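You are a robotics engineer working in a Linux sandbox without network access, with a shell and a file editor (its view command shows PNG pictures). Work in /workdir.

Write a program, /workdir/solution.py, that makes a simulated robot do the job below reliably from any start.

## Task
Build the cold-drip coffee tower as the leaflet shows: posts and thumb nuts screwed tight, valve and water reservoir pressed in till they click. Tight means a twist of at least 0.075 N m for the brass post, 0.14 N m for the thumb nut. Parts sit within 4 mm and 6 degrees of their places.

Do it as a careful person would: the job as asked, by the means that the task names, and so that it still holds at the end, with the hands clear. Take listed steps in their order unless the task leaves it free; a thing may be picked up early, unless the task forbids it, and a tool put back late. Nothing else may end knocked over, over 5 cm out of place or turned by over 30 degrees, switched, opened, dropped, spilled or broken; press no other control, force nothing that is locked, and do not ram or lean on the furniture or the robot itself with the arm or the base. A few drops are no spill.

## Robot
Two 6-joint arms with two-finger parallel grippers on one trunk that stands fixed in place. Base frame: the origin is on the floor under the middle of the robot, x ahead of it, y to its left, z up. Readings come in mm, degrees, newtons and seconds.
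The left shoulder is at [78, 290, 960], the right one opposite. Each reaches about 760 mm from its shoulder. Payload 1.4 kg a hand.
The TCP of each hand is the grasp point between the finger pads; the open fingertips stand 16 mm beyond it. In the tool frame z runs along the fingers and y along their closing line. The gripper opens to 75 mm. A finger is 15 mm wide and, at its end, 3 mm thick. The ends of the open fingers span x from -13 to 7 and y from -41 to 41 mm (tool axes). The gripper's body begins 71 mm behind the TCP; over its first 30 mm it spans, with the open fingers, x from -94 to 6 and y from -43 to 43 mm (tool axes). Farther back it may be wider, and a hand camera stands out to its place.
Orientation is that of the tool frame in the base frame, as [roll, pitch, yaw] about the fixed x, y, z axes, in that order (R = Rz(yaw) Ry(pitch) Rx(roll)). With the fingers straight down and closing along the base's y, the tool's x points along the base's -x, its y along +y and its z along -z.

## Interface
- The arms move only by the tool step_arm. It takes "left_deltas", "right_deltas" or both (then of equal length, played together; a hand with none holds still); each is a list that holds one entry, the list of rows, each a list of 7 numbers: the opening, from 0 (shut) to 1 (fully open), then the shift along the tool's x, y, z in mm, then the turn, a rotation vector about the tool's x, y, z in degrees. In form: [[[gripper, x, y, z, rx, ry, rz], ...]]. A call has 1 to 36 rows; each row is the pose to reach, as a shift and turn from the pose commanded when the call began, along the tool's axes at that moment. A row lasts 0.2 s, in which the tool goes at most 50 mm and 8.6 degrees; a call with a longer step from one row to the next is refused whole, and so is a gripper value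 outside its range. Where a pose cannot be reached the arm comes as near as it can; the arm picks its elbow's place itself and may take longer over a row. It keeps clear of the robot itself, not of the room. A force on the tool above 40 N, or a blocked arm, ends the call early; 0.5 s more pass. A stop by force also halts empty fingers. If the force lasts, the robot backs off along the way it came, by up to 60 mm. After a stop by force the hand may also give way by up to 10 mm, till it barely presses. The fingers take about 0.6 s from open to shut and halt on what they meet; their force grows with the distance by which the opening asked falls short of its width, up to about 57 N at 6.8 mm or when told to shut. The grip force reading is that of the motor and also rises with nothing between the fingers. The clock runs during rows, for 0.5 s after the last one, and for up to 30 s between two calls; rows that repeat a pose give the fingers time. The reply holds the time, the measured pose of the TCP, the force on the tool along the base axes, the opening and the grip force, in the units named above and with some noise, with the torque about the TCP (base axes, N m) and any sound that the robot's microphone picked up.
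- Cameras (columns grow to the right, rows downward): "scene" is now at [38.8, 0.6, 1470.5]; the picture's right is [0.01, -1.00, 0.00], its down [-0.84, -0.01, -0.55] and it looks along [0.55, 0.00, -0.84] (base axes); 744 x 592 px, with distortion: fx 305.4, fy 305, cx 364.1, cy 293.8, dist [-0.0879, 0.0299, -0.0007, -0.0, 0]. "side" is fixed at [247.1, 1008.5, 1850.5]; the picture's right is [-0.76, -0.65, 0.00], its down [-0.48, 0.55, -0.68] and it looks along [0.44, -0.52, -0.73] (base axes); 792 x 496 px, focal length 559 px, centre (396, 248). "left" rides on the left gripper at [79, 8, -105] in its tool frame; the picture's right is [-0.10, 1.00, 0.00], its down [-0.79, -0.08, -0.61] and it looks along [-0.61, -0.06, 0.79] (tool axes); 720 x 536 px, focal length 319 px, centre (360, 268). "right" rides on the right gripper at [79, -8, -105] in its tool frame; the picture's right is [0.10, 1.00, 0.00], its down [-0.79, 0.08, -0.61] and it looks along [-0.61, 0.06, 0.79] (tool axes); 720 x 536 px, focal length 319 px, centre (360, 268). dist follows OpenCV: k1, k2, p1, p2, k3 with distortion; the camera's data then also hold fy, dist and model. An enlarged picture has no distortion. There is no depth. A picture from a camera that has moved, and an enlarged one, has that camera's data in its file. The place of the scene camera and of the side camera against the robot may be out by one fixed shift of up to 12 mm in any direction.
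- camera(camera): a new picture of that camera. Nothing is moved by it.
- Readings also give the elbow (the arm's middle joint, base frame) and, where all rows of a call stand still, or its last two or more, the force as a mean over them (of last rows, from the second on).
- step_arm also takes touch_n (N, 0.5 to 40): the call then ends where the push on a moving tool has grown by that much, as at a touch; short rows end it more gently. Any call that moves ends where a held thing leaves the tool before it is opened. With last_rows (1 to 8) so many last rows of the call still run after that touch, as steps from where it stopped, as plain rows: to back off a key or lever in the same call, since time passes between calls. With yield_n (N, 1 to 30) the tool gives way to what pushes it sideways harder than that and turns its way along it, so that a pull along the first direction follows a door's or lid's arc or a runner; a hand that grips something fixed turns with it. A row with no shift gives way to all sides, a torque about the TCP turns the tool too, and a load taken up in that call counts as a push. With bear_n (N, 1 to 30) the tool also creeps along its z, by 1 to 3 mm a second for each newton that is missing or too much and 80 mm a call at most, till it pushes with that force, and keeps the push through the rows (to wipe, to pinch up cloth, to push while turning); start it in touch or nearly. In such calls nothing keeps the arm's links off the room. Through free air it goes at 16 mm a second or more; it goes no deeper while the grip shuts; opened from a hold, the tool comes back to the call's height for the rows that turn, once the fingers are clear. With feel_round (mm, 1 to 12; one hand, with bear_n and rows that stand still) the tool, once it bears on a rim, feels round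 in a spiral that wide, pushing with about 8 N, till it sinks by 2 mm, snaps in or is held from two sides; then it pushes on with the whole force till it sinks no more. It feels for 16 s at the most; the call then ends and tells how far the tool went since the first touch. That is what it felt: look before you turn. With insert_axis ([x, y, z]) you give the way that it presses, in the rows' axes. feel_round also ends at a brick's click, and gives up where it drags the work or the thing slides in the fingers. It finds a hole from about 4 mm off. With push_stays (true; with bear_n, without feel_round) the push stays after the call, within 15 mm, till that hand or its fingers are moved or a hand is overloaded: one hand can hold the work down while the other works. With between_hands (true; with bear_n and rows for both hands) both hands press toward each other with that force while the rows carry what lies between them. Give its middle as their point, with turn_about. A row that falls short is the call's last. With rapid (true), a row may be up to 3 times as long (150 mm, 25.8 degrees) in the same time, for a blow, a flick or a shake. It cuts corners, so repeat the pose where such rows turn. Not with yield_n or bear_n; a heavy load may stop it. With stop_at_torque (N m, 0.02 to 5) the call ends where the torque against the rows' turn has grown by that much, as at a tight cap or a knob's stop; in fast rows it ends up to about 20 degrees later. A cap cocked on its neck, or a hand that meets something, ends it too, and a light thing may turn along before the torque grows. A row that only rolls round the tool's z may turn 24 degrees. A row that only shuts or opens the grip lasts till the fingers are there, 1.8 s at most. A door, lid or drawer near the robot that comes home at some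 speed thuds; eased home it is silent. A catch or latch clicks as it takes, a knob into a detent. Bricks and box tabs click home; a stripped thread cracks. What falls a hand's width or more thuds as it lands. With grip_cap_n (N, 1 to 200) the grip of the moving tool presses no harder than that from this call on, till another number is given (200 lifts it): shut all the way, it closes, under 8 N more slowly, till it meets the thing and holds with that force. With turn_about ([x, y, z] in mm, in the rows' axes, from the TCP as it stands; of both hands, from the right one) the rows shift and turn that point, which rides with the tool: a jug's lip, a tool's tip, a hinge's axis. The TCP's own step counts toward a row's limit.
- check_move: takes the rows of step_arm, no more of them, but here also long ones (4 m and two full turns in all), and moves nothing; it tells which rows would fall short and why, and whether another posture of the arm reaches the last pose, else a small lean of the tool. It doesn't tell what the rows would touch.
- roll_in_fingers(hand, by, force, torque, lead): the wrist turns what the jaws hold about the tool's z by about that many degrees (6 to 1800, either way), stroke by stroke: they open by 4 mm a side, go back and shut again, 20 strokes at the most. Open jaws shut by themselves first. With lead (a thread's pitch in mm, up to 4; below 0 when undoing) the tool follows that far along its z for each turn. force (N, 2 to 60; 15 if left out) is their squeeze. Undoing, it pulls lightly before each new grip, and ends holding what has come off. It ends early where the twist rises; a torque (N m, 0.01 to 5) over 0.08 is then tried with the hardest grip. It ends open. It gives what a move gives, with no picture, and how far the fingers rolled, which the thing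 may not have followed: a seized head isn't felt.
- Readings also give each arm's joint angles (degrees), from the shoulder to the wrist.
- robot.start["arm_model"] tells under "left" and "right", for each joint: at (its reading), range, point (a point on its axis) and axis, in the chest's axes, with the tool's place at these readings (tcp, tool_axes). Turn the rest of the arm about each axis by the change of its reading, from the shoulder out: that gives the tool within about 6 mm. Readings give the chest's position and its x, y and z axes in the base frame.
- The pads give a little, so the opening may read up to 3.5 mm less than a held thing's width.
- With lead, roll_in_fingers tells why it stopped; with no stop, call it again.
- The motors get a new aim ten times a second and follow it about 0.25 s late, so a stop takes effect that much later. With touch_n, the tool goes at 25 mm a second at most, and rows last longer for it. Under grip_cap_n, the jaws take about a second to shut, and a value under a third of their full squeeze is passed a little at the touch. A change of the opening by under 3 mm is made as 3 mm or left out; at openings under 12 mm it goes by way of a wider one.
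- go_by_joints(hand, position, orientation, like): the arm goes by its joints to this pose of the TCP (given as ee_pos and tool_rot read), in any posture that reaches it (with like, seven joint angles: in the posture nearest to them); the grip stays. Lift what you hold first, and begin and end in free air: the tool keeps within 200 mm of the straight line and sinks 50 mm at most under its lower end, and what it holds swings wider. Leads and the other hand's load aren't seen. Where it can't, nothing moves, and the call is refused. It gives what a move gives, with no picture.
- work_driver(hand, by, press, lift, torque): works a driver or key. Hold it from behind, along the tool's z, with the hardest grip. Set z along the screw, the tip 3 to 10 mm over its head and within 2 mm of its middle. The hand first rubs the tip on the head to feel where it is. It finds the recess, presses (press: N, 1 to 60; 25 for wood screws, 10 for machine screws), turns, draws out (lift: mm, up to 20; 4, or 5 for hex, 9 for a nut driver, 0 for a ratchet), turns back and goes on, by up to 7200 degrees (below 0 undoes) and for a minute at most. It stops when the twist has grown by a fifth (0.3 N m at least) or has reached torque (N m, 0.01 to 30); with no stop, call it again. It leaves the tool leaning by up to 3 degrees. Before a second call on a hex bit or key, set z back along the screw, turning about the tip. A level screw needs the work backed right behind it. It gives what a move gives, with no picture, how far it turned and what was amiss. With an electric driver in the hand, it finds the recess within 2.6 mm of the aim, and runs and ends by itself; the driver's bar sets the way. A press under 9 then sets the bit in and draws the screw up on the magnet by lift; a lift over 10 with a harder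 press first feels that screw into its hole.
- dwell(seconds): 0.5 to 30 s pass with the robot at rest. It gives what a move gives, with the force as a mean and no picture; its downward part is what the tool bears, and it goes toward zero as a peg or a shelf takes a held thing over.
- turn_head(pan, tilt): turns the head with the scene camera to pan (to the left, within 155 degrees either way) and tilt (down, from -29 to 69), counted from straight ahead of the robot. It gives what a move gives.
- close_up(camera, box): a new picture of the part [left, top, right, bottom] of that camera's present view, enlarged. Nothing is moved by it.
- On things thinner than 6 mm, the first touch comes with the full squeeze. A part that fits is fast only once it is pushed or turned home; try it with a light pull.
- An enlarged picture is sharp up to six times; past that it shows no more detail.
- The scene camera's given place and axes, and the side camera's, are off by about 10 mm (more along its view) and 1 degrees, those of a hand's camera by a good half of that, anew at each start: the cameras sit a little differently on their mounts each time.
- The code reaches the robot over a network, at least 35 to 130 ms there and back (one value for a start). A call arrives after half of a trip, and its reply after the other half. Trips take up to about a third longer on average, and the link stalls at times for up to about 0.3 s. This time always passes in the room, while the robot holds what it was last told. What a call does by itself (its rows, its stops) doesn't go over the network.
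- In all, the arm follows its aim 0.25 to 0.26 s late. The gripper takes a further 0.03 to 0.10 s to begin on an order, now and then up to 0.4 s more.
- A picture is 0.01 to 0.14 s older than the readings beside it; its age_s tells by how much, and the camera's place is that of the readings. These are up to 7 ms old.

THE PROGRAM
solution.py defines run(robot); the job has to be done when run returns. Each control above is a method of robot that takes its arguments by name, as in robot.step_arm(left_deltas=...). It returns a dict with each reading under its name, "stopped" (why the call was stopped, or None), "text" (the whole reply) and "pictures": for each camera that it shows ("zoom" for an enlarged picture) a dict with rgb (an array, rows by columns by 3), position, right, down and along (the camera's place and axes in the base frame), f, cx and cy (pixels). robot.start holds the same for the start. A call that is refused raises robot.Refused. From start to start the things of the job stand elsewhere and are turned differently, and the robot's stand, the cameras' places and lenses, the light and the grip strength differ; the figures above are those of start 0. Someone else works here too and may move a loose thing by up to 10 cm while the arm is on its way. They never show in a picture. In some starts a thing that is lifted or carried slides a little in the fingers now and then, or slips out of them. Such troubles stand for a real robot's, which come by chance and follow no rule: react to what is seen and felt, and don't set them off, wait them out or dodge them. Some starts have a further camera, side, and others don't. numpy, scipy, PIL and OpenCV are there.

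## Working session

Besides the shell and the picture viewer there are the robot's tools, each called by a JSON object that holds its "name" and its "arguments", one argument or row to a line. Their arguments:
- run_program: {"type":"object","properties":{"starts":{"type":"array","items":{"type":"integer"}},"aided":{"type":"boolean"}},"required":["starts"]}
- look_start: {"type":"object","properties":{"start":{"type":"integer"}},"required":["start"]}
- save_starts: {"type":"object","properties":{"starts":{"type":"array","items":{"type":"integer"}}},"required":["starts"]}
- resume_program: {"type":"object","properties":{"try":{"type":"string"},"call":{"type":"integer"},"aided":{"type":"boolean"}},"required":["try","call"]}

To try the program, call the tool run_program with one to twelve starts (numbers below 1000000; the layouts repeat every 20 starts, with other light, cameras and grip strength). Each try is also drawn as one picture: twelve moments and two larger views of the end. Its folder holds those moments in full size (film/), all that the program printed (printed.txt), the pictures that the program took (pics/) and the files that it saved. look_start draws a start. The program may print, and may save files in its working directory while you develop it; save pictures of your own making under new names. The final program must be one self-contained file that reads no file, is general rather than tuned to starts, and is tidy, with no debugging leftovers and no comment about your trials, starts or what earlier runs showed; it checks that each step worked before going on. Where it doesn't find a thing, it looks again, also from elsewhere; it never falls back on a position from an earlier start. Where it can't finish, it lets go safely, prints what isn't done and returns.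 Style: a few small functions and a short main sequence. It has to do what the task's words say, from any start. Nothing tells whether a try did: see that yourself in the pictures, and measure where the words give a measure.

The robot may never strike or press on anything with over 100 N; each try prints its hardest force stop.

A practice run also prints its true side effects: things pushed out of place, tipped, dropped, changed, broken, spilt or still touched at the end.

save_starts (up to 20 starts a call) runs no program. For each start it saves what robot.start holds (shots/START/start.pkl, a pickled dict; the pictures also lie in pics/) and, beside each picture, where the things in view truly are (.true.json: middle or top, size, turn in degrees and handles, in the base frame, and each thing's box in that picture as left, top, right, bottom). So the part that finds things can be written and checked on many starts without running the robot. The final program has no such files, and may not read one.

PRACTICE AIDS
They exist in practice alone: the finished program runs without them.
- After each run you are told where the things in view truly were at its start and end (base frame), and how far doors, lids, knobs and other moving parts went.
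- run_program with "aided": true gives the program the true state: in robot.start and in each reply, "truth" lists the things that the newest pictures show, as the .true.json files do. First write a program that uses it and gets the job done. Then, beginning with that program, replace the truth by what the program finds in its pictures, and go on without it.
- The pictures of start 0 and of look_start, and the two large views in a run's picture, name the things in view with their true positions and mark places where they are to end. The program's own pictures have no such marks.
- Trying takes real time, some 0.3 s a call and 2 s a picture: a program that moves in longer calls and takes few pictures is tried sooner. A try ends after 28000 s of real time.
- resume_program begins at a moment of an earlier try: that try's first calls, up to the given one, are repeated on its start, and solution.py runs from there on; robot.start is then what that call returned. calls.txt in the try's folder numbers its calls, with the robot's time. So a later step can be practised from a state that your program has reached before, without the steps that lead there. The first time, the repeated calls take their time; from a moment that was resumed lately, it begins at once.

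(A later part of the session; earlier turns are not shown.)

View /workdir/runs/003_start0/pics/001_zoom.png

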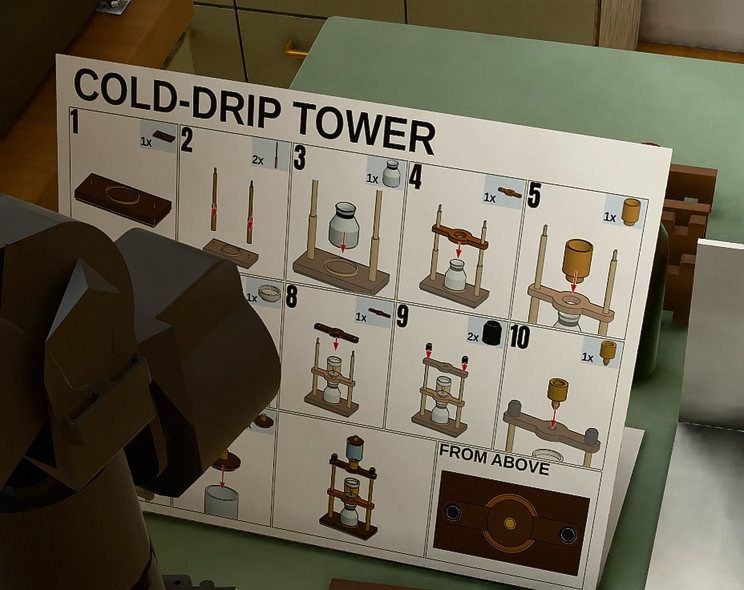

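View /workdir/runs/003_start0/pics/002_zoom.png

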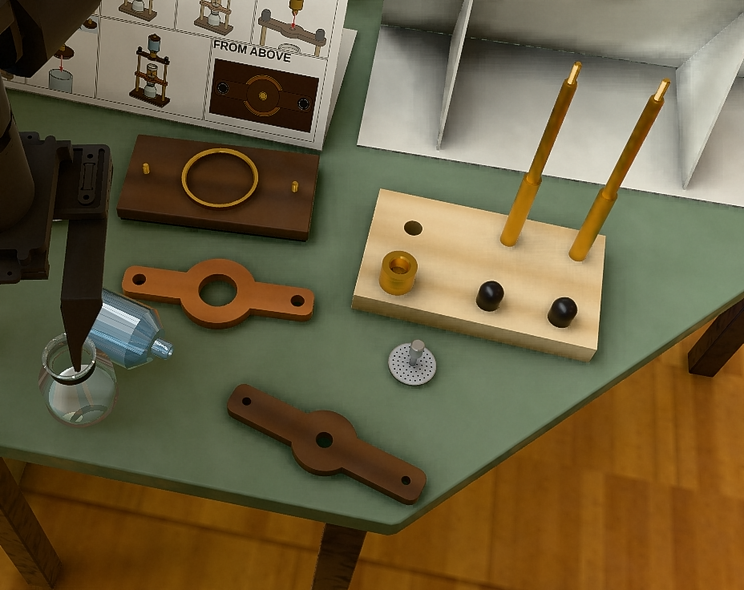

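View /workdir/runs/003_start0/pics/004_zoom.png

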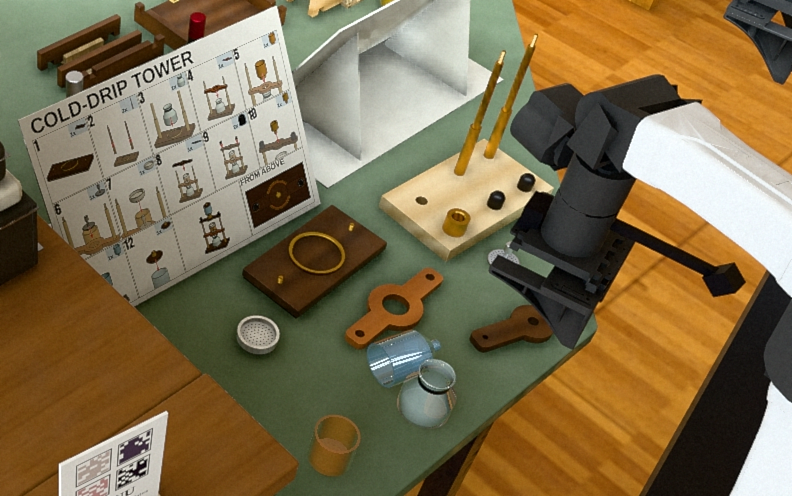

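View /workdir/runs/003_start0/film.png

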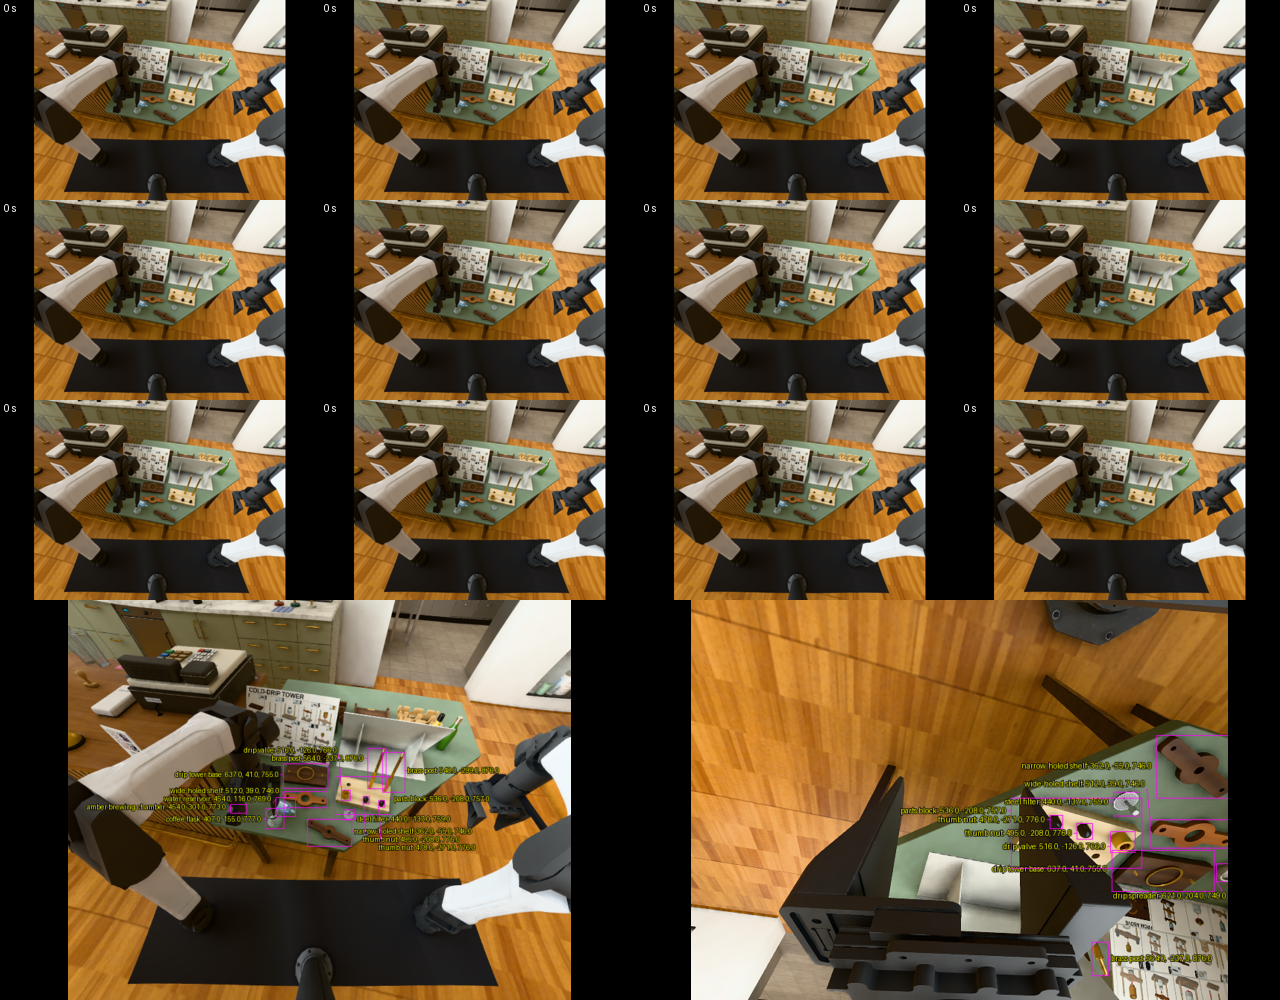

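```bash
cd /workdir; mkdir -p dev; cat > dev/truths.py <<'EOF'
import json,glob,pickle
def truth(s):
    out={}
    for f in sorted(glob.glob(f'/workdir/shots/{s}/pics/*.true.json')):
        cam=f.split('_')[-1].split('.')[0]
        for t in json.load(open(f))['things']:
            k=(t['name'],tuple(t['centre']))
            d=out.setdefault(k,dict(t,cams=[],boxes={}))
            if 'box' in t: d['cams'].append(cam); d['boxes'][cam]=t['box']
    return list(out.values())
if __name__=='__main__':
    for s in range(20):
        st=pickle.load(open(f'/workdir/shots/{s}/start.pkl','rb'))
        print('==',s,list(st['pictures']),st['left_ee_pos'],st['right_ee_pos'],st['head pan, tilt'],st['chest position'])
        print('; '.join(f"{t['name'].split()[0][:6]+t['name'].split()[-1][:4]} {[int(c) for c in t['centre']]} y{int(t['yaw'])}{' TILT%d'%t['tilt'] if t['tilt'] else ''}{'' if 'scene' in t['cams'] else ' NS'}" for t in truth(s)))
EOF
python3 dev/truths.py
```

```text
== 0 ['scene', 'right', 'left', 'side'] [300.0, 145.1, 1011.5] [269.2, -456.9, 997.0] [0.4, 56.9] [-0.1, -0.0, 960.1]
dripbase [637, 41, 755] y-98; wide-hshel [512, 39, 746] y-98; narrowshel [362, -55, 746] y62; coffeeflas [407, 155, 777] y-158; ambercham [454, 301, 773] y19; steelfilt [440, -137, 759] y-101; dripspre [621, 204, 749] y-122 NS; brasspost [564, -237, 876] y-105; thumbnut [495, -208, 776] y-105; brasspost [548, -299, 876] y-105; thumbnut [478, -271, 776] y-105; dripvalv [516, -126, 766] y-105; waterrese [454, 116, 769] y154 TILT90; partsbloc [536, -208, 757] y-105
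== 1 ['scene', 'right', 'left', 'side'] [300.9, 143.6, 993.5] [274.4, -446.4, 992.2] [6.9, 57.6] [0.1, 0.0, 960.1]
dripbase [531, 13, 755] y-94; wide-hshel [425, 25, 746] y-93; narrowshel [312, 40, 746] y-107; coffeeflas [484, 310, 777] y1 NS; ambercham [358, 214, 773] y158; steelfilt [270, -121, 759] y68; dripspre [548, 205, 749] y18; reservcove [345, 306, 754] y-22; brasspost [529, -246, 876] y-96; thumbnut [455, -228, 776] y-96; brasspost [522, -310, 876] y-96; thumbnut [448, -293, 776] y-96; dripvalv [342, -115, 756] y-46 TILT90; waterrese [528, -155, 792] y-96; partsbloc [496, -222, 757] y-96
== 2 ['scene', 'right', 'left', 'side'] [280.5, 181.6, 1012.0] [318.5, -100.8, 960.6] [-1.6, 57.6] [0.2, 0.0, 960.0]
dripbase [567, 45, 755] y-98; wide-hshel [446, 66, 746] y-97; narrowshel [296, 58, 746] y80; coffeeflas [466, 217, 777] y-178; ambercham [484, 344, 773] y90 NS; steelfilt [397, -104, 759] y132; dripspre [612, 222, 749] y-13; reservcove [399, 333, 754] y178; brasspost [548, -242, 876] y-98; thumbnut [475, -221, 776] y-98 NS; brasspost [538, -306, 876] y-98; thumbnut [466, -286, 776] y-98; dripvalv [361, 12, 756] y-9 TILT90; waterrese [347, 122, 768] y163 TILT90; partsbloc [516, -217, 757] y-98
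== 3 ['scene', 'right', 'left', 'side'] [302.9, 139.2, 961.0] [296.5, -150.0, 990.1] [-10.1, 59.8] [-0.0, 0.1, 960.0]
dripbase [573, -63, 755] y-120; wide-hshel [469, -3, 746] y-120; narrowshel [403, 87, 746] y48; coffeeflas [602, 84, 777] y151; ambercham [528, 119, 773] y-124; steelfilt [281, -91, 759] y-95; dripspre [460, 223, 749] y0; reservcove [708, 179, 754] y-75; brasspost [442, -284, 876] y-120; thumbnut [382, -238, 776] y-120; brasspost [410, -340, 876] y-120; thumbnut [350, -294, 776] y-120 NS; dripvalv [389, -115, 756] y-156 TILT90; waterrese [414, 40, 771] y170 TILT53; partsbloc [422, -249, 757] y-120; leafleleaf [573, -424, 873] y60
== 4 ['scene', 'right', 'left', 'side'] [272.1, 29.9, 961.3] [213.0, -517.6, 1016.0] [-11.7, 57.3] [-0.0, -0.0, 960.2]
dripbase [570, -165, 755] y-103; wide-hshel [430, -150, 746] y-108; narrowshel [293, -80, 746] y80; coffeeflas [445, 20, 777] y83; ambercham [419, 141, 773] y-158; steelfilt [420, -287, 759] y75; dripspre [675, 149, 749] y135 NS; reservcove [581, 10, 754] y43; brasspost [529, -449, 876] y-104; thumbnut [459, -421, 776] y-104; brasspost [513, -512, 876] y-104; thumbnut [443, -484, 776] y-104; dripvalv [479, -339, 766] y-104; waterrese [541, -359, 792] y-104; partsbloc [500, -421, 757] y-104
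== 5 ['scene', 'right', 'left', 'side'] [325.6, 224.7, 959.6] [287.7, -425.0, 957.5] [4.3, 54.5] [0.1, 0.1, 960.0]
dripbase [589, 80, 755] y-85; wide-hshel [472, 92, 746] y-91; narrowshel [339, -44, 746] y80; coffeeflas [483, 391, 777] y88; ambercham [393, 361, 773] y83; steelfilt [445, -35, 759] y-92; dripspre [521, 273, 749] y178; reservcove [448, 234, 754] y179; brasspost [584, -168, 876] y-91; thumbnut [510, -156, 776] y-91; brasspost [583, -233, 876] y-91; thumbnut [508, -221, 776] y-91; dripvalv [645, -85, 756] y55 TILT90; waterrese [346, 165, 769] y142 TILT90; partsbloc [550, -147, 757] y-91; menustan [386, 664, 1006] y-99
== 6 ['scene', 'right', 'left', 'side'] [307.9, 541.6, 960.1] [275.6, -446.2, 1023.3] [-13.1, 51.1] [0.1, 0.1, 960.1]
dripbase [628, -3, 755] y-102; wide-hshel [519, 37, 746] y-103; narrowshel [441, 69, 746] y-101; coffeeflas [585, 184, 777] y-15; ambercham [680, 169, 773] y-141; steelfilt [393, -108, 759] y-37; dripspre [492, 266, 749] y-18; reservcove [643, 285, 754] y170; brasspost [575, -259, 876] y-84; thumbnut [500, -257, 776] y-84; brasspost [582, -324, 876] y-84; thumbnut [507, -322, 776] y-84; dripvalv [355, 63, 756] y49 TILT90; waterrese [462, -29, 771] y-136 TILT53; menustan [549, 615, 1006] y-111; partsbloc [538, -243, 757] y-84
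== 7 ['scene', 'right', 'left', 'side'] [326.6, 325.5, 959.8] [309.2, -371.2, 956.8] [12.7, 57.6] [-0.0, 0.3, 960.0]
dripbase [562, 250, 755] y-80; wide-hshel [442, 248, 746] y-81; narrowshel [342, 159, 746] y-84; coffeeflas [424, 461, 777] y89; ambercham [539, 411, 773] y-128; steelfilt [393, 3, 759] y11; dripspre [296, 314, 749] y162; reservcove [308, 417, 754] y97; brasspost [665, -41, 876] y-73; thumbnut [591, -53, 776] y-73; brasspost [684, -103, 876] y-73; thumbnut [609, -116, 776] y-73; dripvalv [501, 19, 756] y-12 TILT90; waterrese [629, 42, 792] y-73; menustan [233, 722, 1006] y-85 NS; leafleleaf [717, 393, 873] y-77
== 8 ['scene', 'right', 'left', 'side'] [323.8, 225.2, 960.4] [266.8, -56.0, 960.6] [6.1, 58.2] [0.1, 0.0, 959.9]
dripbase [566, 101, 755] y-104; wide-hshel [460, 118, 746] y-100; narrowshel [350, 137, 746] y-115; coffeeflas [393, 375, 777] y171; ambercham [492, 393, 773] y-18; steelfilt [308, -5, 759] y-142; dripspre [444, 277, 749] y124; reservcove [616, 304, 754] y-133 NS; brasspost [558, -206, 876] y-96 NS; thumbnut [484, -189, 776] y-96; brasspost [551, -271, 876] y-96; thumbnut [478, -253, 776] y-96; dripvalv [384, -34, 756] y104 TILT90; waterrese [372, 18, 769] y-103 TILT90; partsbloc [525, -183, 757] y-96
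== 9 ['scene', 'right', 'left', 'side'] [286.0, 426.3, 1008.5] [235.3, -496.5, 959.5] [-7.4, 48.9] [0.1, 0.0, 960.0]
dripbase [619, -89, 755] y-93; wide-hshel [504, -72, 746] y-89; narrowshel [417, -65, 746] y-94; coffeeflas [441, 114, 777] y-158; ambercham [531, 219, 773] y77; steelfilt [473, -241, 759] y-154; dripspre [667, 90, 749] y-176; reservcove [544, 109, 754] y130; brasspost [630, -344, 876] y-87; thumbnut [555, -338, 776] y-87; brasspost [634, -409, 876] y-87; thumbnut [558, -403, 776] y-87; dripvalv [550, -253, 766] y-87; waterrese [346, -238, 769] y-105 TILT90; menustan [426, 495, 1006] y-100
== 10 ['scene', 'right', 'left', 'side'] [292.2, 410.1, 959.2] [218.9, -505.3, 984.2] [-6.6, 60.9] [-0.1, 0.0, 960.2]
dripbase [640, -126, 755] y-103; wide-hshel [502, -95, 746] y-87; narrowshel [391, -98, 746] y80; coffeeflas [698, 104, 777] y-93; ambercham [576, 163, 773] y67; steelfilt [431, -290, 759] y-96; dripspre [485, 62, 749] y157; reservcove [408, 124, 754] y0; brasspost [573, -420, 876] y-92; thumbnut [499, -407, 776] y-92; brasspost [571, -484, 876] y-92; thumbnut [496, -472, 776] y-92; dripvalv [362, -293, 756] y31 TILT90; waterrese [513, -235, 769] y-99 TILT90; menustan [507, 449, 1006] y-108; partsbloc [539, -398, 757] y-92
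== 11 ['scene', 'right', 'left', 'side'] [238.7, 312.1, 989.0] [315.9, -347.3, 956.4] [30.8, 59.3] [0.1, 0.2, 960.0]
dripbase [562, 277, 755] y-78; wide-hshel [445, 252, 746] y-78; narrowshel [347, 231, 746] y-78; coffeeflas [315, 383, 777] y-19; ambercham [262, 473, 773] y76; steelfilt [449, 124, 759] y98; dripspre [500, 525, 749] y-107 NS; reservcove [552, 449, 754] y11; brasspost [614, 26, 876] y-78; thumbnut [539, 20, 776] y-78; brasspost [627, -38, 876] y-78; thumbnut [552, -44, 776] y-78; dripvalv [348, 82, 756] y-147 TILT90; waterrese [238, 291, 770] y171 TILT55
== 12 ['scene', 'right', 'left', 'side'] [287.4, 166.2, 1005.6] [286.5, -430.9, 959.5] [13.9, 56.9] [0.0, -0.1, 960.0]
dripbase [621, 70, 755] y-80; wide-hshel [503, 49, 746] y-90; narrowshel [391, -115, 746] y87; coffeeflas [456, 239, 777] y-110; ambercham [405, 336, 773] y31; steelfilt [478, -151, 759] y-86; dripspre [565, 305, 749] y4 NS; reservcove [620, 226, 754] y-80 NS; brasspost [637, -209, 876] y-78; thumbnut [562, -215, 776] y-78; brasspost [651, -272, 876] y-78; thumbnut [575, -279, 776] y-78; dripvalv [396, 34, 756] y74 TILT90; waterrese [693, -144, 771] y49 TILT53; partsbloc [599, -197, 757] y-78
== 13 ['scene', 'right', 'left', 'side'] [277.7, 442.4, 960.7] [246.3, -483.4, 959.7] [-0.2, 54.9] [0.2, -0.0, 959.8]
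dripbase [662, -70, 755] y-94; wide-hshel [549, -66, 746] y-94; narrowshel [436, -28, 746] y83; coffeeflas [494, 214, 777] y16; ambercham [542, 93, 773] y-98; steelfilt [441, -201, 759] y112; dripspre [450, 109, 749] y80; reservcove [589, 177, 754] y-71; brasspost [604, -310, 876] y-89; thumbnut [529, -301, 776] y-89; brasspost [605, -375, 876] y-89; thumbnut [530, -366, 776] y-89; dripvalv [366, -211, 756] y-77 TILT90; waterrese [593, -220, 792] y-89; menustan [468, 520, 1006] y-102; partsbloc [569, -290, 757] y-89
== 14 ['scene', 'right', 'left', 'side'] [308.6, 245.5, 1004.8] [269.6, -34.6, 961.5] [11.8, 55.5] [-0.1, -0.1, 960.0]
dripbase [624, 144, 755] y-130; wide-hshel [519, 207, 746] y-119; narrowshel [426, 254, 746] y-129; coffeeflas [526, 454, 777] y150 NS; ambercham [649, 440, 773] y149 NS; steelfilt [296, 147, 759] y-131; dripspre [779, 343, 749] y48; reservcove [569, 361, 754] y-33; brasspost [426, -76, 876] y-130 NS; thumbnut [375, -20, 776] y-130 NS; brasspost [384, -126, 876] y-130; thumbnut [333, -70, 776] y-130; dripvalv [389, 48, 765] y126 TILT4; waterrese [331, 276, 769] y157 TILT90; partsbloc [412, -38, 757] y-130; leafleleaf [538, -229, 873] y51
== 15 ['scene', 'right', 'left', 'side'] [305.4, 131.5, 960.4] [304.5, -137.6, 998.5] [3.6, 55.8] [0.0, -0.1, 960.0]
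dripbase [653, 47, 755] y-83; wide-hshel [513, 19, 746] y-85; narrowshel [419, -1, 746] y-90; coffeeflas [389, 164, 777] y62; ambercham [368, 270, 773] y158; steelfilt [418, -173, 759] y-152; dripspre [533, 193, 749] y93 NS; reservcove [468, 284, 754] y165; brasspost [689, -250, 876] y-81 NS; thumbnut [614, -251, 776] y-81 NS; brasspost [699, -314, 876] y-81 NS; thumbnut [623, -315, 776] y-81 NS; dripvalv [524, -108, 756] y35 TILT90; waterrese [462, 59, 768] y-169 TILT90; partsbloc [652, -235, 757] y-81
== 16 ['scene', 'right', 'left', 'side'] [300.9, 142.7, 961.1] [317.4, -98.9, 960.8] [0.1, 57.9] [-0.1, -0.1, 959.8]
dripbase [607, 26, 755] y-102; wide-hshel [500, 77, 746] y-107; narrowshel [381, 74, 746] y-102; coffeeflas [440, 328, 777] y120; ambercham [412, 211, 773] y-17; steelfilt [360, -125, 759] y-22; dripspre [577, 216, 749] y4 NS; reservcove [595, 313, 754] y80; brasspost [540, -236, 876] y-95; thumbnut [466, -219, 776] y-95 NS; brasspost [534, -301, 876] y-95; thumbnut [460, -284, 776] y-95; dripvalv [360, -48, 756] y116 TILT90; waterrese [321, 108, 769] y158 TILT90; partsbloc [507, -213, 757] y-95
== 17 ['scene', 'right', 'left', 'side'] [265.5, 58.3, 961.0] [241.5, -486.0, 959.9] [-6.0, 58.8] [-0.0, -0.1, 960.1]
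dripbase [566, -63, 755] y-89; wide-hshel [436, -68, 746] y-105; narrowshel [321, -43, 746] y-100; coffeeflas [330, 135, 777] y80; ambercham [333, 222, 773] y-168; steelfilt [397, -199, 759] y178; dripspre [532, 141, 749] y-20 NS; reservcove [441, 130, 754] y-113 NS; brasspost [543, -319, 876] y-92; thumbnut [468, -306, 776] y-92; brasspost [540, -384, 876] y-92; thumbnut [465, -371, 776] y-92; dripvalv [595, -225, 756] y-97 TILT90; waterrese [311, -244, 769] y-176 TILT90; partsbloc [509, -298, 757] y-92
== 18 ['scene', 'right', 'left', 'side'] [345.7, 192.7, 960.2] [283.9, -431.5, 959.3] [8.0, 61.3] [-0.1, 0.1, 960.1]
dripbase [525, 89, 755] y-97; wide-hshel [411, 45, 746] y-89; narrowshel [308, 55, 746] y76; coffeeflas [380, 205, 777] y-165; ambercham [273, 302, 773] y-41; steelfilt [327, -149, 759] y5; dripspre [417, 319, 749] y149; reservcove [538, 258, 754] y-15; brasspost [538, -231, 876] y-86; thumbnut [463, -227, 776] y-85; brasspost [543, -296, 876] y-86; thumbnut [468, -291, 776] y-86; dripvalv [524, -57, 756] y81 TILT90; waterrese [521, -142, 792] y-86; partsbloc [502, -214, 757] y-86; leafleleaf [724, 190, 873] y-89
== 19 ['scene', 'right', 'left', 'side'] [332.4, 214.2, 985.6] [276.3, -445.3, 1005.9] [-1.0, 52.9] [0.1, 0.1, 960.1]
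dripbase [596, 32, 755] y-99; wide-hshel [492, 54, 746] y-103; narrowshel [364, 96, 746] y-106; coffeeflas [415, 284, 777] y38; ambercham [430, 409, 773] y58; steelfilt [344, -96, 759] y33; dripspre [582, 249, 749] y-124; reservcove [659, 176, 754] y-42; brasspost [562, -228, 876] y-101; thumbnut [491, -204, 776] y-101; brasspost [549, -292, 876] y-101; thumbnut [477, -268, 776] y-101; dripvalv [422, -125, 756] y75 TILT90; waterrese [410, 38, 768] y-51 TILT90; partsbloc [532, -202, 757] y-101
```

```bash
cd /workdir; python3 -c "
from PIL import Image
for k in range(2):
    W=Image.new('RGB',(4*480,3*400))
    for i in range(12):
        s=k*12+i
        if s>=20: break
        im=Image.open(f'shots/{s}/pics/000_scene.png').crop((132,60,612,460))
        W.paste(im,((i%4)*480,(i//4)*400))
    W.save(f'pics/all{k}.png')
"
```

```text
(no output)
```

View /workdir/pics/all0.png

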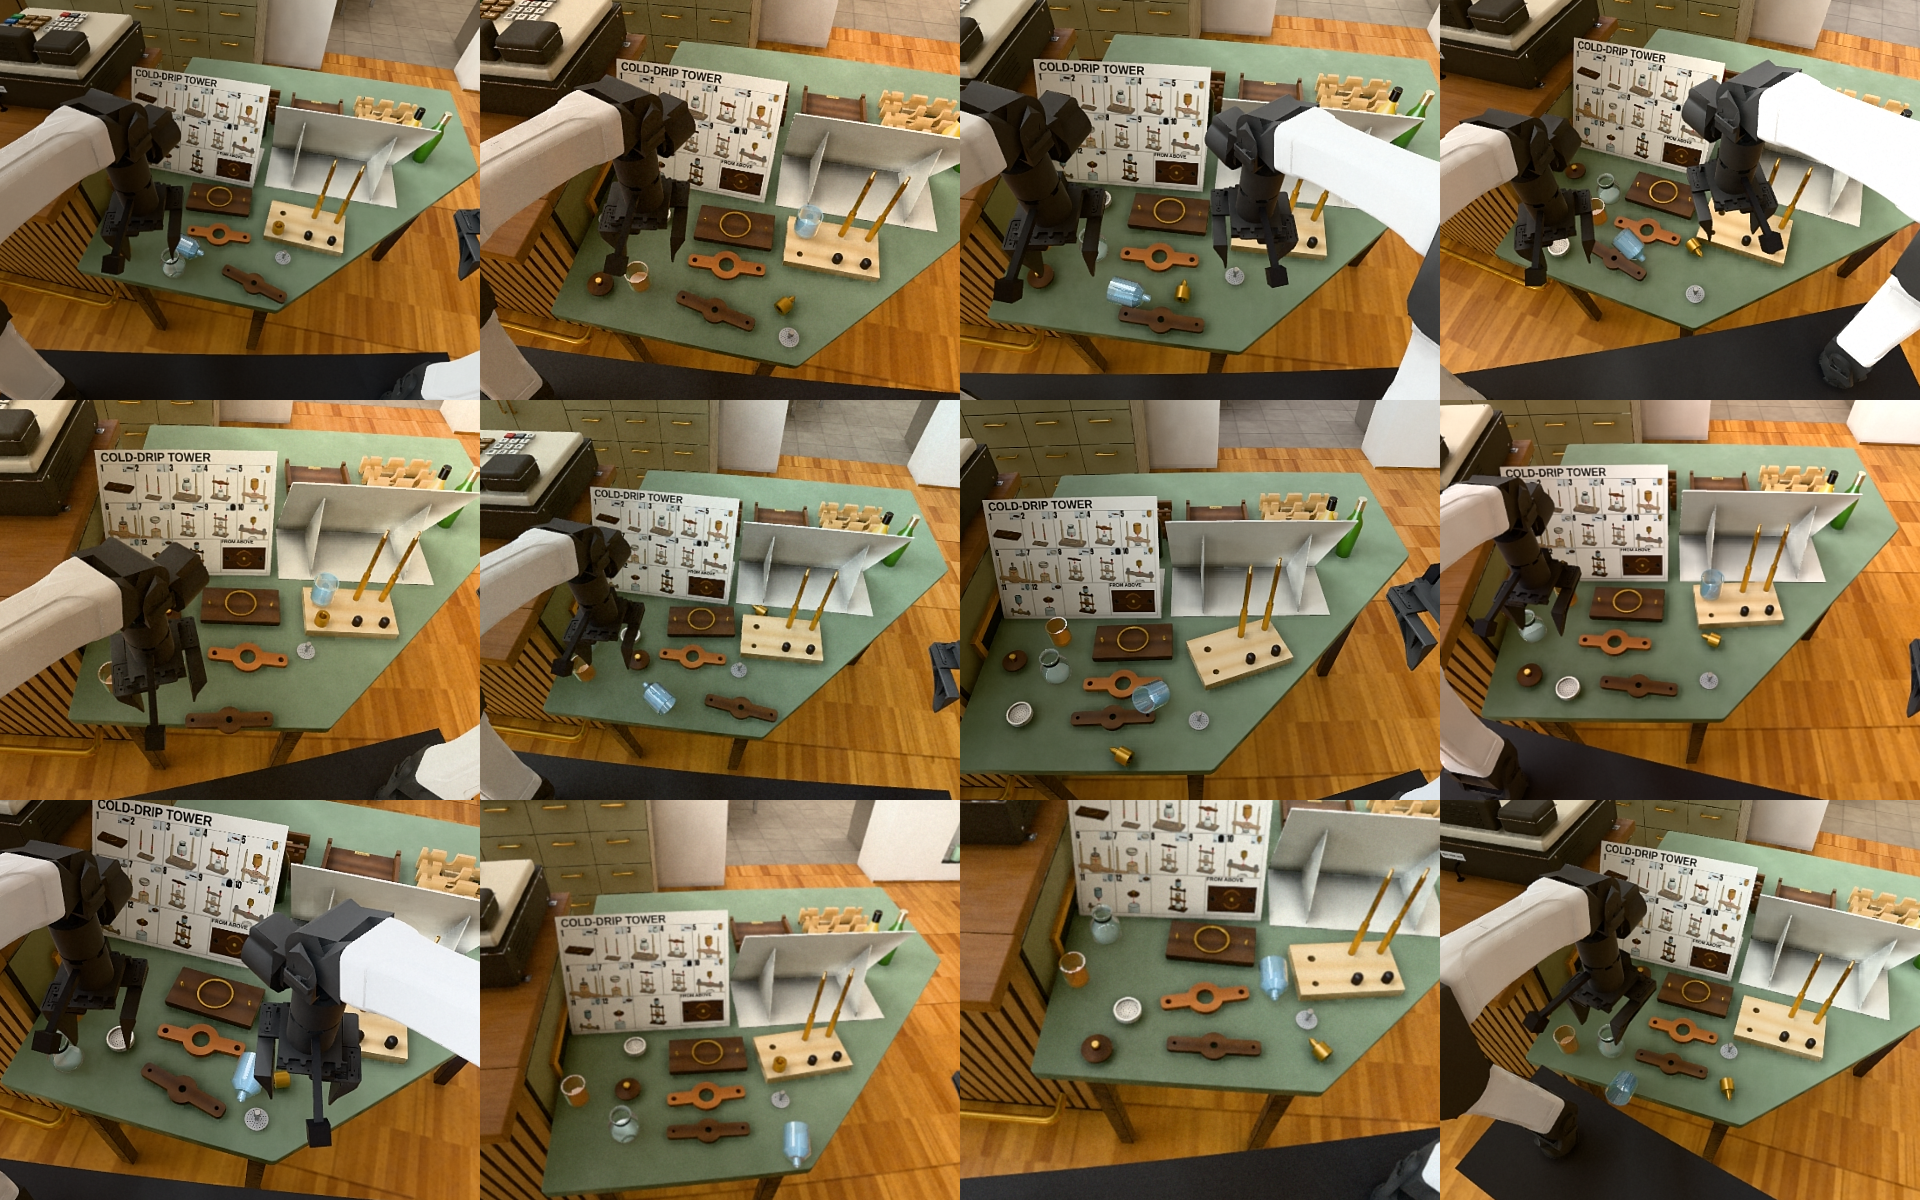

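View /workdir/pics/all1.png

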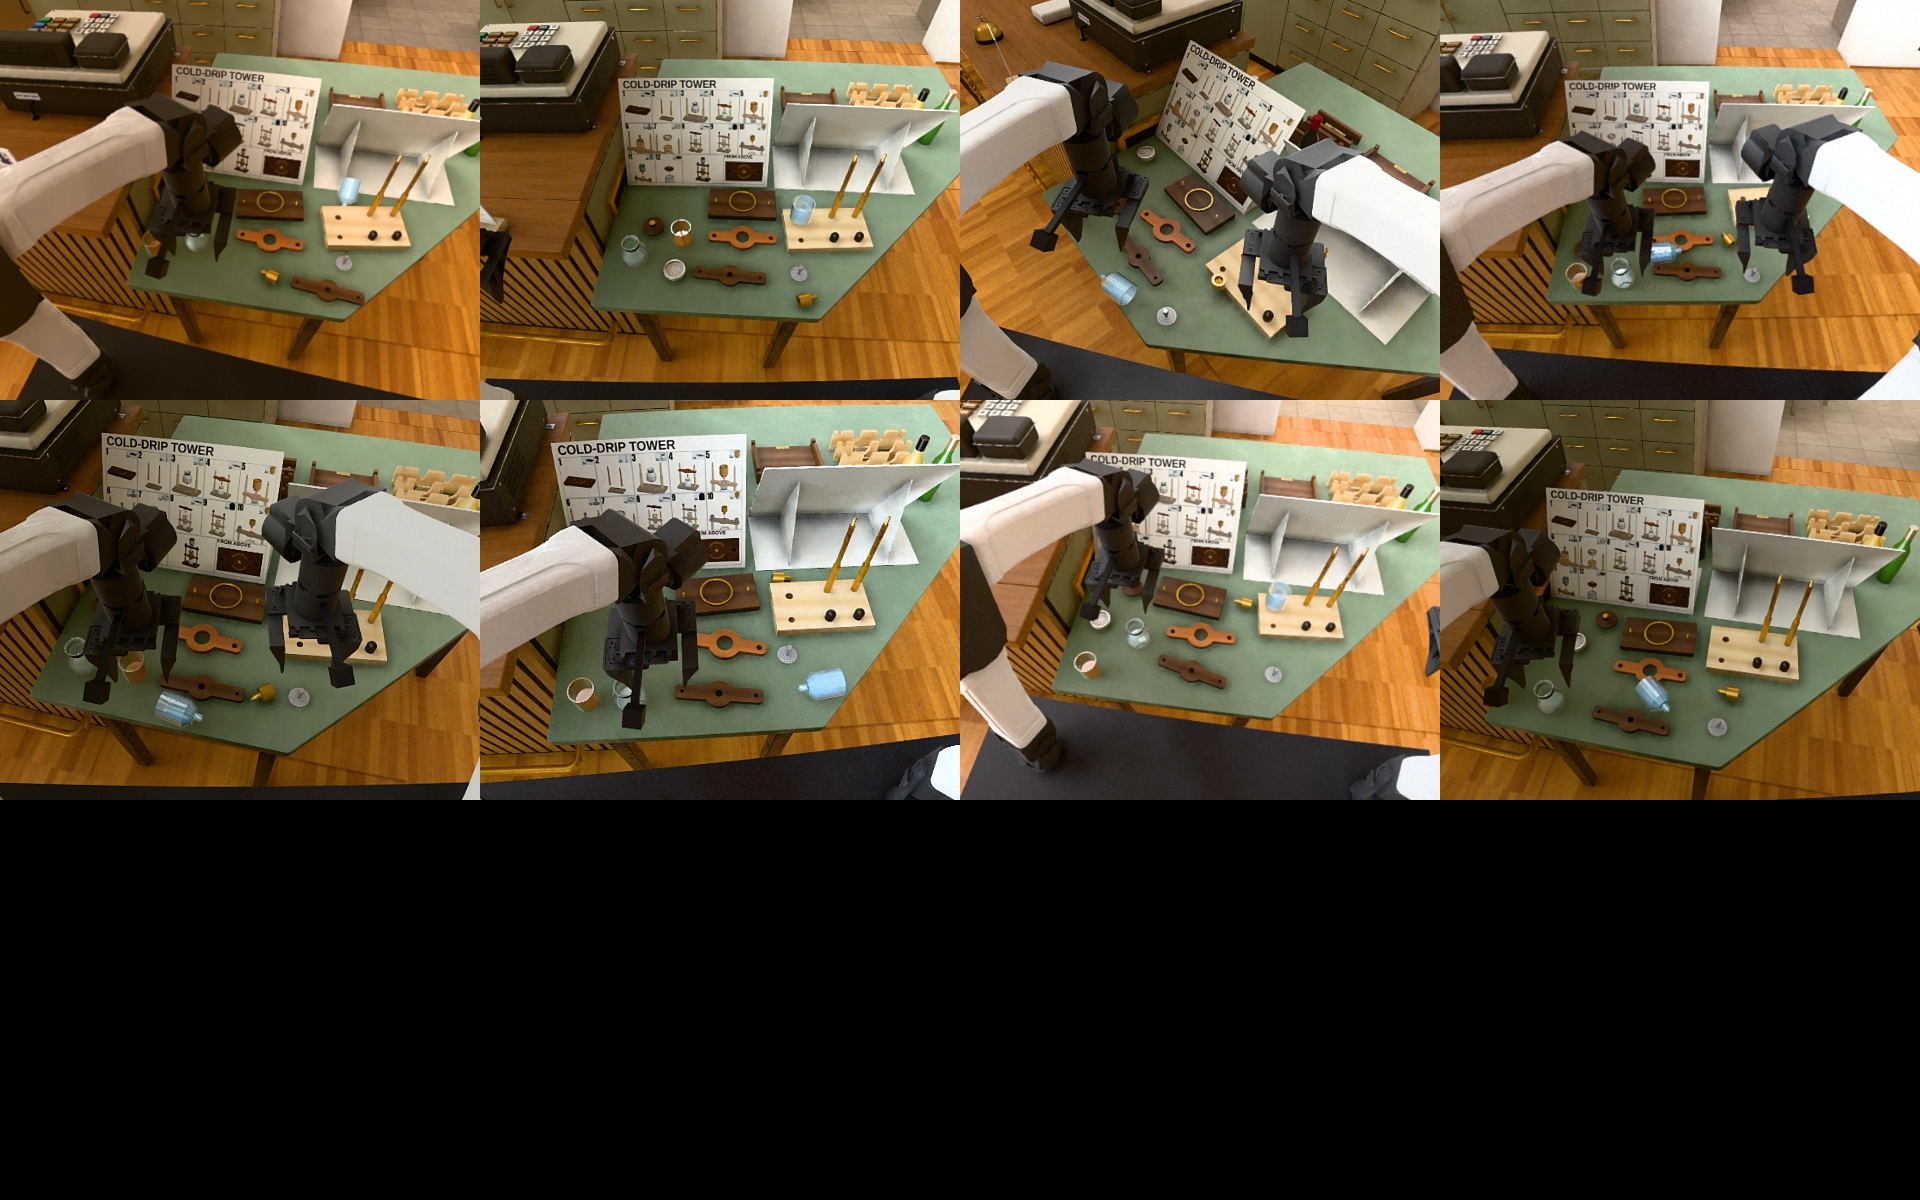

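```bash
cd /workdir; cat > solution.py <<'EOF'
def run(robot):
    for box in ([150,165,274,264],[210,165,334,264],[150,200,274,299],[215,200,339,299],[160,265,284,364],[240,265,364,364],[240,335,364,434],[350,265,474,364],[350,205,474,304],[160,320,284,419]):
        r=robot.close_up(camera='scene', box=box)
        print(r['text'])
    print(r.keys())
    print(r.get('truth'))
EOF
```

```text
(no output)
```

{"name": "run_program", "arguments": {
  "starts": [6],
  "aided": true
}}

```text
start 6: the program ran to its end; ended at 1 s after 10 calls; force stops 0; side effects: none; picture: runs/004_start6/film.png
truly, at the start (base frame, mm): drip tower base middle [628.0, -3.0, 755.0], turned -102.0 degrees; wide-holed shelf middle [519.0, 37.0, 746.0], turned -103.0 degrees; narrow-holed shelf middle [441.0, 69.0, 746.0], turned -101.0 degrees; coffee flask middle [585.0, 184.0, 777.0], turned -15.0 degrees; amber brewing chamber middle [680.0, 169.0, 773.0], turned -141.0 degrees; steel filter middle [393.0, -108.0, 759.0], turned -37.0 degrees; drip spreader middle [492.0, 266.0, 749.0], turned -18.0 degrees; reservoir cover middle [643.0, 285.0, 754.0], turned 170.0 degrees; brass post middle [575.0, -259.0, 876.0], turned -84.0 degrees; thumb nut middle [500.0, -257.0, 776.0], turned -84.0 degrees; brass post middle [582.0, -324.0, 876.0], turned -84.0 degrees; thumb nut middle [507.0, -322.0, 776.0], turned -84.0 degrees; drip valve middle [355.0, 63.0, 756.0], turned 49.0 degrees; water reservoir middle [462.0, -29.0, 771.0], turned -136.0 degrees; menu stand middle [549.0, 615.0, 1006.0], turned -111.0 degrees; parts block middle [538.0, -243.0, 757.0], turned -84.0 degrees
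truly, at the end (base frame, mm): drip tower base middle [628.0, -3.0, 755.0], turned -102.0 degrees; wide-holed shelf middle [519.0, 37.0, 746.0], turned -103.0 degrees; narrow-holed shelf middle [441.0, 69.0, 746.0], turned -101.0 degrees; coffee flask middle [585.0, 184.0, 777.0], turned -15.0 degrees; amber brewing chamber middle [680.0, 169.0, 773.0], turned -141.0 degrees; steel filter middle [393.0, -108.0, 759.0], turned -37.0 degrees; drip spreader middle [492.0, 266.0, 749.0], turned -18.0 degrees; reservoir cover middle [643.0, 285.0, 754.0], turned 170.0 degrees; brass post middle [575.0, -259.0, 876.0], turned -84.0 degrees; thumb nut middle [500.0, -257.0, 776.0], turned -84.0 degrees; brass post middle [582.0, -324.0, 876.0], turned -84.0 degrees; thumb nut middle [507.0, -322.0, 776.0], turned -84.0 degrees; drip valve middle [355.0, 63.0, 756.0], turned 49.0 degrees; water reservoir middle [462.0, -29.0, 771.0], turned -136.0 degrees; menu stand middle [549.0, 615.0, 1006.0], turned -111.0 degrees; parts block middle [538.0, -243.0, 757.0], turned -84.0 degrees
.89 times; it has an f, cx and cy of its own
5.69 times; it has an f, cx and cy of its own
dict_keys(['stopped', 'text', '5.69 times; it has an f, cx and cy of its own', 'truth', 'pictures'])
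[{'name': 'drip tower base', 'centre': [628.0, -3.0, 755.0], 'size': [190.0, 100.0, 31.0], 'yaw': -102.0, 'tilt': 0, 'foot_top_z': [740.0, 771.0]}, {'name': 'wide-holed shelf', 'centre': [519.0, 37.0, 746.0], 'size': [180.0, 72.0, 12.0], 'yaw': -103.0, 'tilt': 0, 'foot_top_z': [740.0, 752.0]}, {'name': 'narrow-holed shelf', 'centre': [441.0, 69.0, 746.0], 'size': [180.0, 56.0, 12.0], 'yaw': -101.0, 'tilt': 0, 'foot_top_z': [740.0, 752.0]}, {'name': 'coffee flask', 'centre': [585.0, 184.0, 777.0], 'size': [64.0, 64.0, 75.0], 'yaw': -15.0, 'tilt': 0, 'foot_top_z': [740.0, 815.0]}, {'name': 'amber brewing chamber', 'centre': [680.0, 169.0, 773.0], 'size': [52.0, 52.0, 66.0], 'yaw': -141.0, 'tilt': 0, 'foot_top_z': [740.0, 806.0]}, {'name': 'steel filter', 'centre': [393.0, -108.0, 759.0], 'size': [43.0, 43.0, 38.0], 'yaw': -37.0, 'tilt': 0, 'foot_top_z': [740.0, 778.0]}, {'name': 'drip spreader', 'centre': [492.0, 266.0, 749.0], 'size': [54.0, 54.0, 19.0], 'yaw': -18.0, 'tilt': 0, 'foot_top_z': [740.0, 759.0]}, {'name': 'reservoir cover', 'centre': [643.0, 285.0, 754.0], 'size': [60.0, 60.0, 29.0], 'yaw': 170.0, 'tilt': 0, 'foot_top_z': [740.0, 769.0]}, {'name': 'brass post', 'centre': [575.0, -259.0, 876.0], 'size': [16.0, 16.0, 224.0], 'yaw': -84.0, 'tilt': 0, 'foot_top_z': [764.0, 988.0]}, {'name': 'thumb nut', 'centre': [500.0, -257.0, 776.0], 'size': [22.0, 22.0, 24.0], 'yaw': -84.0, 'tilt': 0, 'foot_top_z': [764.0, 788.0]}, {'name': 'brass post', 'centre': [582.0, -324.0, 876.0], 'size': [16.0, 16.0, 224.0], 'yaw': -84.0, 'tilt': 0, 'foot_top_z': [764.0, 988.0]}, {'name': 'thumb nut', 'centre': [507.0, -322.0, 776.0], 'size': [22.0, 22.0, 24.0], 'yaw': -84.0, 'tilt': 0, 'foot_top_z': [764.0, 788.0]}, {'name': 'drip valve', 'centre': [355.0, 63.0, 756.0], 'size': [32.0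, 32.0, 48.0], 'yaw': 49.0, 'tilt': 90, 'foot_top_z': [740.0, 772.0]}, {'name': 'water reservoir', 'centre': [462.0, -29.0, 771.0], 'size': [58.0, 58.0, 85.0], 'yaw': -136.0, 'tilt': 53, 'foot_top_z': [720.0, 822.0]}, {'name': 'menu stand', 'centre': [549.0, 615.0, 1006.0], 'size': [118.0, 36.0, 172.0], 'yaw': -111.0, 'tilt': 0, 'foot_top_z': [920.0, 1092.0]}, {'name': 'parts block', 'centre': [538.0, -243.0, 757.0], 'size': [220.0, 130.0, 34.0], 'yaw': -84.0, 'tilt': 0, 'foot_top_z': [740.0, 774.0]}]
```

```bash
cd /workdir; cat > dev/tile.py <<'EOF'
import sys
from PIL import Image, ImageDraw
def tile(files,out,cols=2,scale=1.0,label=True):
    ims=[Image.open(f).convert('RGB') for f in files]
    ims=[i.resize((int(i.width*scale),int(i.height*scale)),Image.LANCZOS) for i in ims]
    w=max(i.width for i in ims);h=max(i.height for i in ims)
    W=Image.new('RGB',(w*cols,h*((len(ims)+cols-1)//cols)))
    for k,i in enumerate(ims):
        if label: ImageDraw.Draw(i).text((3,3),files[k].split('/')[-1],fill=(255,255,0))
        W.paste(i,((k%cols)*w,(k//cols)*h))
    W.save(out)
if __name__=='__main__':
    tile(sys.argv[4:],sys.argv[1],int(sys.argv[2]),float(sys.argv[3]))
EOF
P=runs/004_start6/pics; python3 dev/tile.py pics/a.png 2 1 $P/00[1-4]_zoom.png; python3 dev/tile.py pics/b.png 3 0.8 $P/00[5-9]_zoom.png $P/010_zoom.png
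```

```text
(no output)
```

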